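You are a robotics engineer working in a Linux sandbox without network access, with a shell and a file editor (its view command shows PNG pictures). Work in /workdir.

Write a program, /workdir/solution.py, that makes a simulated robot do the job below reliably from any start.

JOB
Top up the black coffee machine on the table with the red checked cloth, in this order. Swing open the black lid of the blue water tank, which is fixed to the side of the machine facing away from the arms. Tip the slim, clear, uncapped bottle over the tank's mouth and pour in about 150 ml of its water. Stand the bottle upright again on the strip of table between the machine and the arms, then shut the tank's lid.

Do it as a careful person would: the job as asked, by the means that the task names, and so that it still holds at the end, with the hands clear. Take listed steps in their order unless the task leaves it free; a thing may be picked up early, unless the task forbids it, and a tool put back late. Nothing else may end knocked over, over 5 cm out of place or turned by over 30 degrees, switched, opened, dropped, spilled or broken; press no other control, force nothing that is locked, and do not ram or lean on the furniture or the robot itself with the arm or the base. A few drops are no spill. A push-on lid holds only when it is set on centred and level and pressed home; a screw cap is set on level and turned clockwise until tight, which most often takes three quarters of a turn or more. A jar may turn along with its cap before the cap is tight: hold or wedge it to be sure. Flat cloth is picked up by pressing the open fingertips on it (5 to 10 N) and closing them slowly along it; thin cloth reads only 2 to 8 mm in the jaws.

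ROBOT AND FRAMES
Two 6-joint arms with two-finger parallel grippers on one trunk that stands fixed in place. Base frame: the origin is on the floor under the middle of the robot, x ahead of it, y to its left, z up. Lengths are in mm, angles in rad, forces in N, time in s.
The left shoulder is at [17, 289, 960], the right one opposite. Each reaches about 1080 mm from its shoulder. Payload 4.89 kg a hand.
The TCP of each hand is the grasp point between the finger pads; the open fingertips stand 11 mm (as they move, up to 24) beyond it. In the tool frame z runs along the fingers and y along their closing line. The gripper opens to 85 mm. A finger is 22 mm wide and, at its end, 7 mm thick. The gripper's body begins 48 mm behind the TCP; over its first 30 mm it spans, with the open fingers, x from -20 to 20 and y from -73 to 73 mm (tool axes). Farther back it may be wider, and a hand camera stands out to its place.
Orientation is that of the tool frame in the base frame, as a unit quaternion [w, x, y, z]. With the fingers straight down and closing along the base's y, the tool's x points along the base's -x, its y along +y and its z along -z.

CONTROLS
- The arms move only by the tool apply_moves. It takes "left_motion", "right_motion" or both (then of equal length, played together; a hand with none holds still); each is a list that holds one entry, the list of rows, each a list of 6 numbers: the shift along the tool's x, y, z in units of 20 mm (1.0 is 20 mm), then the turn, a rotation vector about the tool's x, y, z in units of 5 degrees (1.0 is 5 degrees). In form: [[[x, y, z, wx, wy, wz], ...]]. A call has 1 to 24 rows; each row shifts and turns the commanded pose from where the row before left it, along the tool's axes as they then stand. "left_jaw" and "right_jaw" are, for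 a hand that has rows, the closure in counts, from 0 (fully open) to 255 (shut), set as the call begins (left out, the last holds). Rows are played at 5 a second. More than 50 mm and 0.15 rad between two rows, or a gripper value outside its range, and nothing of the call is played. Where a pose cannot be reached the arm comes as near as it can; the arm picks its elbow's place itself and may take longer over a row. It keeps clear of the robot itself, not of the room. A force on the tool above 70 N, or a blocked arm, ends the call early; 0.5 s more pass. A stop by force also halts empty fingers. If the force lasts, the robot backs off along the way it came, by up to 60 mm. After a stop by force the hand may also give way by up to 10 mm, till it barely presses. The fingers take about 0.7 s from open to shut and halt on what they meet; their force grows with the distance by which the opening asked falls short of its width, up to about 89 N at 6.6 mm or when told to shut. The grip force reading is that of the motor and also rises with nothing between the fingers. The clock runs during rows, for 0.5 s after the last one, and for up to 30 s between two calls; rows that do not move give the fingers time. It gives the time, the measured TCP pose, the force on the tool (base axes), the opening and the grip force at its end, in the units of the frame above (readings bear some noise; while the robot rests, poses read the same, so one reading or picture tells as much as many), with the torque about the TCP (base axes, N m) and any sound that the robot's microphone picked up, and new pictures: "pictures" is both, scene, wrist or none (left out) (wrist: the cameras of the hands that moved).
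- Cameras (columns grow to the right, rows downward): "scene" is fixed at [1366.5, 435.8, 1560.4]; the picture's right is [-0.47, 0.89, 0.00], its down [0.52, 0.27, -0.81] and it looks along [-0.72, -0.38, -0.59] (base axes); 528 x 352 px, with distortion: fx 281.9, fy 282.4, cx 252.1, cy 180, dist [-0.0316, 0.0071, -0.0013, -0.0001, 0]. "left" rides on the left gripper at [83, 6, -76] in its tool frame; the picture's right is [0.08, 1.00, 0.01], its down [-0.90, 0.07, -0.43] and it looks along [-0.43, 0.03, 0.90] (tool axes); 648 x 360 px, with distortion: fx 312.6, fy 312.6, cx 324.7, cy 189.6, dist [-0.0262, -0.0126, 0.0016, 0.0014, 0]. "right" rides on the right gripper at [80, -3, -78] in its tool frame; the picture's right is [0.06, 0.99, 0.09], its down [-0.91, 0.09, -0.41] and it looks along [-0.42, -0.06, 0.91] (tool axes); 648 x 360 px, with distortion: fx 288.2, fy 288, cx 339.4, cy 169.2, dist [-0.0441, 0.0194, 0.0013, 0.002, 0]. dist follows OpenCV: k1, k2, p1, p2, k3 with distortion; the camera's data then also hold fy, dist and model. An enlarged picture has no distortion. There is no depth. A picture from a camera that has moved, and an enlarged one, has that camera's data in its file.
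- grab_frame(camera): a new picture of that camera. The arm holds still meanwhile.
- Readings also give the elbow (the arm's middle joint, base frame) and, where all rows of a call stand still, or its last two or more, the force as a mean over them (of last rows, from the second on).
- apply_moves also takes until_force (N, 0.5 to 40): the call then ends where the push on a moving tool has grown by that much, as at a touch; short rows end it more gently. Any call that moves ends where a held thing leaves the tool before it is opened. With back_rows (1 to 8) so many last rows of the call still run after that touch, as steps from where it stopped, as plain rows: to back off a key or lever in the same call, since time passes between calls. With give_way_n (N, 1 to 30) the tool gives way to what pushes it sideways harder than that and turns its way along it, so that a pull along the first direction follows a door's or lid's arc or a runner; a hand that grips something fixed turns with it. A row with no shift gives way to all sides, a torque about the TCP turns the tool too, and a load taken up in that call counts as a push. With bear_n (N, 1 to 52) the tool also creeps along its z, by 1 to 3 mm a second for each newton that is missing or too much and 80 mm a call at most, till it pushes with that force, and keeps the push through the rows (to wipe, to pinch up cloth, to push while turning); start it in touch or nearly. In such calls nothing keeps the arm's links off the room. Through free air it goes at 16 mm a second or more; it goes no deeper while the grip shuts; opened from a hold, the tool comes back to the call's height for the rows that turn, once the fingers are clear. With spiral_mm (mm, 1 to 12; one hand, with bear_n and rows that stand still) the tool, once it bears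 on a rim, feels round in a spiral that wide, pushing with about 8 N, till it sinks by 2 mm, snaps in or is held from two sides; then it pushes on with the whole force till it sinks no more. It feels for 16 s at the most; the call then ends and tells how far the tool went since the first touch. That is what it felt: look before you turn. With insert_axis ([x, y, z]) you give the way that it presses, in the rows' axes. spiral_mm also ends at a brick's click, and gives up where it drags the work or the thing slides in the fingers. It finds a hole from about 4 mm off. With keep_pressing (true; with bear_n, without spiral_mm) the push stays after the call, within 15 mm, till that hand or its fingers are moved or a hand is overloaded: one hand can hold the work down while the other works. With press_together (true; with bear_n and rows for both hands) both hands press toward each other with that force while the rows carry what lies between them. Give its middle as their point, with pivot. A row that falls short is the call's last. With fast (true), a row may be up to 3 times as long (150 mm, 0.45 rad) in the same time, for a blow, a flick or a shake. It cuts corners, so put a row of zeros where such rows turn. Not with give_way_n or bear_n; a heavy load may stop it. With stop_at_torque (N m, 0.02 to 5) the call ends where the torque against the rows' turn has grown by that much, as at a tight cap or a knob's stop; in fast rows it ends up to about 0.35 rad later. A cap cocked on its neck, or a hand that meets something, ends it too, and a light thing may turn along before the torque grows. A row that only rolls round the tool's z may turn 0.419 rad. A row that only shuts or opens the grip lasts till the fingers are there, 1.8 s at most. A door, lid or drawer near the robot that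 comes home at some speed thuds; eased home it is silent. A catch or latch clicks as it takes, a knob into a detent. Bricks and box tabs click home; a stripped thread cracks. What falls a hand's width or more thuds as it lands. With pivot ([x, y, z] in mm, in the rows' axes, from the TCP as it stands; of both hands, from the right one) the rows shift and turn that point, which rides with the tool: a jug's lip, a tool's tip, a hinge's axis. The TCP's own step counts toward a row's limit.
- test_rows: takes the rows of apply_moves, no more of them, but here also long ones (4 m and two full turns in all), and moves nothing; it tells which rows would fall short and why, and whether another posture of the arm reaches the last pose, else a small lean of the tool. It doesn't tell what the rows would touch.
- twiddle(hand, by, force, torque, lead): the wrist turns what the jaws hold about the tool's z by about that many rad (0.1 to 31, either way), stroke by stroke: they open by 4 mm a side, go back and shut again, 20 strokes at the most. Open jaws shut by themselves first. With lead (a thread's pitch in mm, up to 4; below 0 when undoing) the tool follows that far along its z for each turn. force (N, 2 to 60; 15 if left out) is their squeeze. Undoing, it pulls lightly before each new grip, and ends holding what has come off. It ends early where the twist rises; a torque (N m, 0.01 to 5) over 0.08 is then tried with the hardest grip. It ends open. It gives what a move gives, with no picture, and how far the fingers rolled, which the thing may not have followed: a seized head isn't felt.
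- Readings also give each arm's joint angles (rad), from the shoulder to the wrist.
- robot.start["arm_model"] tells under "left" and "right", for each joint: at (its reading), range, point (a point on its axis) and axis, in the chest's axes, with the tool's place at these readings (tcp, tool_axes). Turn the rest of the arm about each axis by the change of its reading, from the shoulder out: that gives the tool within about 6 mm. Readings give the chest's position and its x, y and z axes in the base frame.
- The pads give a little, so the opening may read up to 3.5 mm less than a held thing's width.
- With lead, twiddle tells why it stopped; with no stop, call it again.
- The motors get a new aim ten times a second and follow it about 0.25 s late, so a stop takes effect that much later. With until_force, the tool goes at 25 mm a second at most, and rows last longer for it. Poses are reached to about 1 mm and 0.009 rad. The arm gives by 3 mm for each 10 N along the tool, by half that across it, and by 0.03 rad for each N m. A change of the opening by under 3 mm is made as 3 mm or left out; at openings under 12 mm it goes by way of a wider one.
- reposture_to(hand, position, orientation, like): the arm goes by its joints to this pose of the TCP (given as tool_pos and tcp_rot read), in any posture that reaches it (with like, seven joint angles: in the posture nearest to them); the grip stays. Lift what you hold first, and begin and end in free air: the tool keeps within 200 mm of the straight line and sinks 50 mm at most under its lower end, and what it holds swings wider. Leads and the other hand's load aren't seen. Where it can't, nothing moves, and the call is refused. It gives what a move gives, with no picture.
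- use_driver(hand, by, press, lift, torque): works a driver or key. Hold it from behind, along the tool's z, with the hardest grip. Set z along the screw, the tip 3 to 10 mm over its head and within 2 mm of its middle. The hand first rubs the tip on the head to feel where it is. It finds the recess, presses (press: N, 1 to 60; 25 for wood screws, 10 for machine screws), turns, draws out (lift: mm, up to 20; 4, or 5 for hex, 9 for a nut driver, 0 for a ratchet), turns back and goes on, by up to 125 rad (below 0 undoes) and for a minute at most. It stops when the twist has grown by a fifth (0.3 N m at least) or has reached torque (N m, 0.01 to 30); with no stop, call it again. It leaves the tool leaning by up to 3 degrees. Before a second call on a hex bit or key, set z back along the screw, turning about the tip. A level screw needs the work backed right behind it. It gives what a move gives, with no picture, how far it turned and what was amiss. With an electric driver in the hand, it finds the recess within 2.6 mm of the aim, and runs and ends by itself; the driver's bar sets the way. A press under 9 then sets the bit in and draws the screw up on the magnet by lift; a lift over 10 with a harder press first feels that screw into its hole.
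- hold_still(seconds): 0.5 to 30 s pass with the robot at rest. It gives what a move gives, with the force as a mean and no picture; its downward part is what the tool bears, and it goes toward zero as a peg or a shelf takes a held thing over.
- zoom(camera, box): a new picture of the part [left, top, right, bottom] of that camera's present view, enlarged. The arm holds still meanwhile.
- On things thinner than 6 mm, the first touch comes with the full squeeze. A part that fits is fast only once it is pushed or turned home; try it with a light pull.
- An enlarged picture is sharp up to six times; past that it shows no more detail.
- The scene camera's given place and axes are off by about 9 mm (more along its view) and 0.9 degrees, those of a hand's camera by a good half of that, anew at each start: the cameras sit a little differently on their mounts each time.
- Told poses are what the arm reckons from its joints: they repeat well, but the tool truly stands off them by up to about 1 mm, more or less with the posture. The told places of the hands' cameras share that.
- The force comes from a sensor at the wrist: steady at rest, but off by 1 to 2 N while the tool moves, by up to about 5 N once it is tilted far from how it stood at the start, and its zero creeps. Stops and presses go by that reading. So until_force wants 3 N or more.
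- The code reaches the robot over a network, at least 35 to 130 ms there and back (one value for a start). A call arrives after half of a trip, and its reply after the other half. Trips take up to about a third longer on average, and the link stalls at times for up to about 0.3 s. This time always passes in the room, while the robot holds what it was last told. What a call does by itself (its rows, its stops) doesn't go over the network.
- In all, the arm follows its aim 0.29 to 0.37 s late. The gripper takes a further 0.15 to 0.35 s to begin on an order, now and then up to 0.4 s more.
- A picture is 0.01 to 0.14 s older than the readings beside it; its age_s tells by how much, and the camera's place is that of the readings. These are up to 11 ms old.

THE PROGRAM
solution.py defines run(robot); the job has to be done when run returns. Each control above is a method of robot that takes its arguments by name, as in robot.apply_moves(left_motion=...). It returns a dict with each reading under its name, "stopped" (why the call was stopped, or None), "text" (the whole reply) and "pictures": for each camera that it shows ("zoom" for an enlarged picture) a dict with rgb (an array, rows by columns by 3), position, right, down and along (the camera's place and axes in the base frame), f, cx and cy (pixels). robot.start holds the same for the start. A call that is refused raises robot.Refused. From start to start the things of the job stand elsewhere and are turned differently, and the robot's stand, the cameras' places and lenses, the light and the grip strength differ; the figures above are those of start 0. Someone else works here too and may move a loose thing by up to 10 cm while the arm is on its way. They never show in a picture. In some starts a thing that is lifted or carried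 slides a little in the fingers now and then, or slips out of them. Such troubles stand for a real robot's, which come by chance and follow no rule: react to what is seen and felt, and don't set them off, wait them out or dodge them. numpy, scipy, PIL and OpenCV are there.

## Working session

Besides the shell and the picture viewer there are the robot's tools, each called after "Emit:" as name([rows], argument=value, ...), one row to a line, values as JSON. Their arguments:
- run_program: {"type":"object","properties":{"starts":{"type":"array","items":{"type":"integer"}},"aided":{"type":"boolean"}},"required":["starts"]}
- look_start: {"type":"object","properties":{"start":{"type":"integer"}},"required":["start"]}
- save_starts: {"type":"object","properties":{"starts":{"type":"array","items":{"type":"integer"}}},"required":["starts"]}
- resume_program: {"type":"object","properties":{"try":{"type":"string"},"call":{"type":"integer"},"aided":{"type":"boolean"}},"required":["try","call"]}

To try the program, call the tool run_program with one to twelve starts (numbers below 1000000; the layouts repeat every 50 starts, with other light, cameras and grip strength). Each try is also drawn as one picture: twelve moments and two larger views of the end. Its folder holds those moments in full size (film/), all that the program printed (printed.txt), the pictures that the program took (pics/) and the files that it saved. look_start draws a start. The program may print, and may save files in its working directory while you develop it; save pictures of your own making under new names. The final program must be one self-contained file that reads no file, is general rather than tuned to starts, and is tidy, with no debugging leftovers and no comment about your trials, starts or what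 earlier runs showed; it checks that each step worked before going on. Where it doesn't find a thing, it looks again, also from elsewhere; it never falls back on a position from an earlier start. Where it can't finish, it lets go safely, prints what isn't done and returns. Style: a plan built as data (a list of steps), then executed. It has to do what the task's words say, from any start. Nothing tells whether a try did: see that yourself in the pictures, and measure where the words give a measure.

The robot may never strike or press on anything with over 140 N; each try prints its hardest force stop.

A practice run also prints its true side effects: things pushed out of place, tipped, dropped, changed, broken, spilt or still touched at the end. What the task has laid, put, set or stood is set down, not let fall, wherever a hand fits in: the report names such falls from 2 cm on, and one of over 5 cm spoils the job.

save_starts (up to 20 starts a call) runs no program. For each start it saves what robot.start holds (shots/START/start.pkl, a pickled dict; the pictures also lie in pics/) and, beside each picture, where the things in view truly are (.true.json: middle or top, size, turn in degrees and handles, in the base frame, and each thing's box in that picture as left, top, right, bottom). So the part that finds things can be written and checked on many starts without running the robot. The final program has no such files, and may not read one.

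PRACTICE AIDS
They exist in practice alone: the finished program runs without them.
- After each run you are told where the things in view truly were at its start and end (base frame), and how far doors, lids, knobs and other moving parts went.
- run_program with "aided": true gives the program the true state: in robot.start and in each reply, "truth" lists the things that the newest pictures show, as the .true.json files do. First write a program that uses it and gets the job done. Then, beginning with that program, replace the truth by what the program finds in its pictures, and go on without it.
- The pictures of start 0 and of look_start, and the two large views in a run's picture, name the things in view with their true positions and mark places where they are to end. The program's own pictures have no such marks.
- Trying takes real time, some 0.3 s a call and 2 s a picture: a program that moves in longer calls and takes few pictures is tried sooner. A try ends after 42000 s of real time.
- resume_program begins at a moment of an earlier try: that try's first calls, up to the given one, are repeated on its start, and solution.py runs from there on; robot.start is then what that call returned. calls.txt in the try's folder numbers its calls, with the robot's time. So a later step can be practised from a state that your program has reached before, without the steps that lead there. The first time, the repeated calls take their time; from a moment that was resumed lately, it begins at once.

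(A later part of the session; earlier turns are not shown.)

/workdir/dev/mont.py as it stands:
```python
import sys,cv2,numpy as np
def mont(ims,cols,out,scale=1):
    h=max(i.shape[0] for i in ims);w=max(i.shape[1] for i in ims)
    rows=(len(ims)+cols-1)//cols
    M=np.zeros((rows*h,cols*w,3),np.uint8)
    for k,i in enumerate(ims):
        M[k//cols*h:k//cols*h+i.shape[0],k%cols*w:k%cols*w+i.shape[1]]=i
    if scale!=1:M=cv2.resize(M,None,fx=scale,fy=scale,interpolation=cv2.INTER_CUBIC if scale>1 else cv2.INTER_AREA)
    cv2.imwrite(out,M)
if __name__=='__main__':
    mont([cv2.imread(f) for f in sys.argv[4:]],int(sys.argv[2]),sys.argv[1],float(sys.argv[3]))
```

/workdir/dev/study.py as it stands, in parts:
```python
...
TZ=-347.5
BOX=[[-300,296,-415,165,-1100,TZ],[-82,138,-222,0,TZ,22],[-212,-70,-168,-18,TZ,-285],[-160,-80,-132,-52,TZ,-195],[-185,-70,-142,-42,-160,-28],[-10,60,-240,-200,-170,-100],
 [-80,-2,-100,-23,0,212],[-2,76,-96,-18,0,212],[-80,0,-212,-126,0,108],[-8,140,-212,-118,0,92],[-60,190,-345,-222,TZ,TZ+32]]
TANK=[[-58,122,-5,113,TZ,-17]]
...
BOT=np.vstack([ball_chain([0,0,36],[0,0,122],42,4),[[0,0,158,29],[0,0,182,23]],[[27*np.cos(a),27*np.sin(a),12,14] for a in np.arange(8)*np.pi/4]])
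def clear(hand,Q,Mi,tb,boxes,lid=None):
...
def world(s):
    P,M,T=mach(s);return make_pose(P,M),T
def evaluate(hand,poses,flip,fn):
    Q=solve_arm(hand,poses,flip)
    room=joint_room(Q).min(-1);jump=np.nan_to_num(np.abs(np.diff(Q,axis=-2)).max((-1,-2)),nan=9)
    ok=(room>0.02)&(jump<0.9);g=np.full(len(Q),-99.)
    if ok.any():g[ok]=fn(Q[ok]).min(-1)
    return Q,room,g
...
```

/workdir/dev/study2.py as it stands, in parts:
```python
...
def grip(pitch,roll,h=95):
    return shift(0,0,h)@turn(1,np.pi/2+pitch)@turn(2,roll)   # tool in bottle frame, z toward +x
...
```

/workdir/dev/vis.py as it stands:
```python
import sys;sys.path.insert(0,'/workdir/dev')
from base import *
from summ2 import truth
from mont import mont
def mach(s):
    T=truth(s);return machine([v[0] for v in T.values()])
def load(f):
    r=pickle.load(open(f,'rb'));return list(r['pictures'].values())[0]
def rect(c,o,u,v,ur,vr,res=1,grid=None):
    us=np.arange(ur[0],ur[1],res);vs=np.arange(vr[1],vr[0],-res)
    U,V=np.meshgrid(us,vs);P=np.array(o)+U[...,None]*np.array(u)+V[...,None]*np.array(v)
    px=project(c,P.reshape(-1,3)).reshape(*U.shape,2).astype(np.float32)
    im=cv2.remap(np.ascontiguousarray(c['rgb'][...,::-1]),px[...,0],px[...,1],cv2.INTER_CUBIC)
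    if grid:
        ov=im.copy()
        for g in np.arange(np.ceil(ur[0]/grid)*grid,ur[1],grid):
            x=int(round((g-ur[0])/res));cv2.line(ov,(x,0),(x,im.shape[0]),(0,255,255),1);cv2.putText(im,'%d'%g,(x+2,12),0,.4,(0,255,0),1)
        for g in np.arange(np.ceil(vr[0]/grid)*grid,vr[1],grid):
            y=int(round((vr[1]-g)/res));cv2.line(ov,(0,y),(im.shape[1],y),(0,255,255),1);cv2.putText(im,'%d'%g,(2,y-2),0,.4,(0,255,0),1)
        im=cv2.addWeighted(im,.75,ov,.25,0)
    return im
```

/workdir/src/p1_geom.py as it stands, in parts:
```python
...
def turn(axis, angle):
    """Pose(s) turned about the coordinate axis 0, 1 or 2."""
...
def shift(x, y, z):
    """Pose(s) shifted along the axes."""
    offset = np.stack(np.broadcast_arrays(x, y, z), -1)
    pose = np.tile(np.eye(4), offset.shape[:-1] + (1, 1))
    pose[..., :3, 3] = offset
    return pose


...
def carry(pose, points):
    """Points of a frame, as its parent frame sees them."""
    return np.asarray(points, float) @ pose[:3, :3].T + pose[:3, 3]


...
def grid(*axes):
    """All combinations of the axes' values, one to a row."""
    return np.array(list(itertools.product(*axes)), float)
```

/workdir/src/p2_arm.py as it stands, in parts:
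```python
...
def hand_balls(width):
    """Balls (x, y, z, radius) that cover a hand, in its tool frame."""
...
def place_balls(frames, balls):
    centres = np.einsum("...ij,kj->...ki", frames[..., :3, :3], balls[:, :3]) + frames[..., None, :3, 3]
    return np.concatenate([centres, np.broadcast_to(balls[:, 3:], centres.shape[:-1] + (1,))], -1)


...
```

```bash
cd /workdir/dev && cat > study4.py <<'E'
from study2 import *
TILT=np.array([60,70,78,85,92,100,106])*DEG
def pour(chi,spin,lift=0,inset=32):
    h=-17+18+lift+np.maximum(195*np.cos(TILT),-65*np.abs(np.cos(TILT))*.3)+20*np.sin(TILT)
    d=1/np.hypot(np.cos(chi)/(84-inset),np.sin(chi)/(55-inset))
    return shift(32,55,0)@(turn(2,chi)@shift(-d,0,0))[:,None]@(shift(0,0,h)@turn(1,TILT)@shift(-19,0,-195))[None]@turn(2,spin)[:,None]
PS=np.arange(0,360,15)*DEG
CH=np.arange(-225,46,15);SP=np.arange(-120,121,15)
C=grid(CH*DEG,SP*DEG)
for s in map(int,sys.argv[1:]):
    M,T=world(s);Mi=np.linalg.inv(M)
    b=carry(Mi,T['soda bottle']['centre'])
    for hand in ['left']:
        print(s,hand)
        blocks=[];head=[]
        for pitch,roll,flip,h in [(30,0,1,70),(20,0,1,85),(15,180,1,70),(30,180,1,70),(15,180,1,50),(25,180,1,50)]:
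            G=grip(pitch*DEG,roll*DEG,h);Gi=np.linalg.inv(G)
            poses=M@shift(b[0],b[1],TZ)@turn(2,PS)[:,None]@np.array([G@shift(0,0,-70),G,shift(0,0,60)@G])[None]
            Q,room,g=evaluate(hand,poses,flip,lambda Q:clear(hand,Q,Mi,hand_balls(85),BOX+TANK))
            sym=lambda r,g:' ' if r<=-1 else '.' if r<0.06 or g<-90 else 'x' if g<0 else 'o' if g<10 else '#'
            head.append(''.join(map(sym,room,g)))
            tb=np.vstack([hand_balls(76),place_balls(Gi,BOT)])
            Q2,room2,g2=evaluate(hand,M@pour(C[:,0],C[:,1])@G,flip,lambda Q:clear(hand,Q,Mi,tb,BOX+TANK,80*DEG))
            blocks.append(np.array(list(map(sym,room2,g2))).reshape(len(CH),-1))
        print('     '+'|'.join(head))
        for i,c in enumerate(CH):
            if any((B[i]!=' ').any() for B in blocks):print('%4d '%c+'|'.join(''.join(B[i]).ljust(24) for B in blocks))
E
python3 study4.py 1 13 12
```

```text
1 left
     .##########oxxxxxxxx    | ooo#####oooxxxxxxx     | .########..xxxxxxx     |##########..#xxxxxxx    | .oo#####o..xxxxxxx     | #########..xxxxxxxx    
-225  xxxx.                  | xxxxx.                 |xxxxxx..                | xxxx.                  |xxxxxx..                |xxxxxx.                 
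-210 xxxxxxx                 |...xxxx.                |.....xxx                |xxxxx..                 |.....xxx                |.x.x...x                
-195 ....xxxx                |..x.xxxx                |.xxxxxxx                |....xxxx                |.xxxxxxx                |....xxxx                
-180 xxxxxxxx                |xxxxxxxx                |xxxxxxxx                |xxxxxxxx                |xxxxxxxx                |xxxxxxxx                
-165 xxxxxxxx                |xxxxxxxx                |xxxxxxxx                |xxxxxxxx                |xxxxxxxx                |xxxxxxxx                
-150 xxxxxxxx                |xxxxxxx.                |xxxxxxx                 |xxxxxxxx                |xxxxxxx                 |xxxxxxx.                
-135 xxxxxxx                 |xxxxxxx                 |xxxxxxx                 |xxxxxxx                 |xxxxxx.                 |xxxxxxx                 
-120 xxxxxx                  |xxxxxx                  | xxxxx                  |xxxxxx                  | xxxx.                  |xxxxxx                  
-105  xxxx                   | xxxx                   |  xx.                   | xxxx                   |  xx                    |  xxx                   
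 -90   xx                    |   x                    |                        |  xx                    |                        |                        
 -45              x          |             x          |                        |             x          |                        |             x          
 -30             xxxx        |            xxx         |            .xx         |            xxxx        |             x          |            xxx         
 -15            xxxxxx       |           xxxxx.       |           .xxxx        |           xxxxxx       |            xxxx        |           xxxxx        
   0           xxxxxxx       |          xxxxxxx       |           xxxxxx       |          xxxxxxx       |           xxxxxx       |          xxxxxxx       
  15          xxxxxxxx       |          xxxxxxx       |          xxxxxxx       |         xxxxxxxx       |          xxxxxxx       |         .xxxxxxx       
  30          xxxxxxxx       |         xxxxxxxx       |         xxxxxxxx       |         xxxxxxxx       |         xxxxxxxx       |         xxxxxxxx       
  45          xxxxxxxx       |         xxxxxxxx       |         xxxxxxxx       |         xxxxxxxx       |        .xxxxxxxx       |         xxxxxxxx       
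13 left
       #########oxxxxx.      |   o#####oooxxxxx       |   ######...xxxxx       |  ########.##xxxx.      |   oo###o...xxxxx       |   #######.oxxxxx       
-225                         |                        |   x.                   |                        |   xx                   |                        
-210                         |   .x.                  |  ..xx                  |                        |  ..xx                  |   ...                  
-195   ..xx                  | .xxxx.                 | xxxxxx                 |  ..xx                  | xxxxxx                 | .x.xx.                 
-180  xxxxxx                 |xxxxxxx                 |xxxxxxx                 | xxxxxx                 |xxxxxxx                 |xxxxxxx                 
-165 xxxxxxx                 |xxxxxxx                 |xxxxxxx                 |xxxxxxx                 |xxxxxxx                 |xxxxxxx                 
-150  xxxxx                  |.xxxxx                  | xxxxx                  | xxxxx                  | xxxxx                  | xxxxx                  
-135  xxxx                   | xxxx                   |  xxx                   | xxxx                   |  xx.                   |  xxx                   
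-120   .x                    |  .                     |                        |  .x                    |                        |                        
 -15              .          |             .          |                        |             .          |                        |                        
   0             xxx.        |            xxx.        |            xxx         |            xxx.        |            .xx         |            xxx         
  15            xxxxx        |           xxxxx.       |           xxxxx        |           xxxxx        |           xxxxx        |           xxxxx        
  30           xxxxxxx       |          xxxxxxx       |          xxxxxxx       |          xxxxxxx       |          xxxxxxx       |          xxxxxxx       
  45           xxxxxx.       |          xxxxxxx       |          xxxxxxx       |          xxxxxx.       |          xxxxxxx       |          xxxxxxx       
12 left
     #..  .xx##oxxxx....xo###|oo.  ..xxoxxxxx.....xooo|#o.  ..xx#oxxxxxxxxxx###|#..  .xx####xxxxxxxx####|oo.  ..xxoxxxxxxxxxxxooo|#..  ..xx#oxxxxxxxxxx###
-225 xxxxxxxx                |xxxxxxxx.               |xxxxxxxx.               |xxxxxxxx                |xxxxxxxx.               |xxxxxxxx.               
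-210 xxxxxxxx                |xxxxxxxx                |xxxxxxxx                |xxxxxxxx                |xxxxxxxx                |xxxxxxxx                
-195 xxxxxxx                 |xxxxxxx                 |xxxxxxx                 |xxxxxxx                 |xxxxxxx                 |xxxxxxx                 
-180 xxxxxx.                 |xxxxxx                  |xxxxxx                  |xxxxxx.                 |.xxxxx                  |xxxxxx                  
-165 .xxxxx                  | xxxx                   | .xxx                   |.xxxxx                  |  xxx                   | xxxx                   
-150   xxx                   |  xx                    |   .                    |  xxx                   |                        |  .x                    
-135    .                    |                        |                        |   .                    |                        |                        
-105              #          |             #          |                        |             #          |                        |             .          
 -90             ###.        |            ###         |             #.         |            ###.        |             #          |            ###         
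 -75            xoxoxx       |           o#x#o.       |           .####        |           xoxoxx       |            ###.        |           o####        
 -60           xxxxxxx       |          xxxxxxx       |          .xxxoxx       |          xxxxxxx       |           ##x#ox       |          xx#xxxx       
 -45          xxxxxxxx       |          xxxxxxx       |          xxxxxxx       |         xxxxxxxx       |          xxxxxxx       |         .xxxxxxx       
 -30          xxxxxxxx       |         xxxxxxxx       |         xxxxxxxx       |         xxxxxxxx       |         xxxxxxxx       |         xxxxxxxx       
 -15         xxxxxxxxx       |        oxxxxxxxx       |        oxxxxxxxx       |        xxxxxxxxx       |        oxxxxxxxx       |        xxxxxxxxx       
   0         .xxxxxxxx       |        xxxxxxxxx       |        xxxxxxxxx       |        .xxxxxxxx       |        xxxxxxxxx       |        xxxxxxxxx       
  15          xxxx.x..       |         xxxxxxxx       |        xxxxxxxxx       |         xxxx.x..       |        xxxxxxxxx       |        .xxxxxxx.       
  30           xxx...        |         xxxx...        |        .xxxx....       |          x.....        |        xxxxx....       |         xxxx....       
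  45            .xx          |          xxxx.         |         x...x..        |           .xx          |        xx...x...       |          ..xxxx        
```

```bash
cd /workdir && python3 - <<'E'
import sys;sys.path.insert(0,'/workdir/dev')
from vis import *
ims=[]
for s in (1,5,6,14,19,29,22,17,20):
    P,M,T=mach(s);d=pickle.load(open(f'shots/{s}/start.pkl','rb'))
    c=d['pictures']['scene']
    ims.append(cv2.resize(c['rgb'][...,::-1],None,fx=1.2,fy=1.2))
mont(ims,3,'pics/a6.png')
ims=[]
for s,cam in ((1,'scene'),(5,'scene'),(22,'scene'),(0,'left'),(0,'right'),(1,'right')):
    P,M,T=mach(s);d=pickle.load(open(f'shots/{s}/start.pkl','rb'))
    c=dict(d['pictures'][cam]);c['dist']=None
    ims.append(rect(c,P*[1,1,0],M[:,0],M[:,1],(-1200,1900),(-1800,1300),5,250))
mont(ims,3,'pics/a7.png')
E
```

```text
(no output)
```

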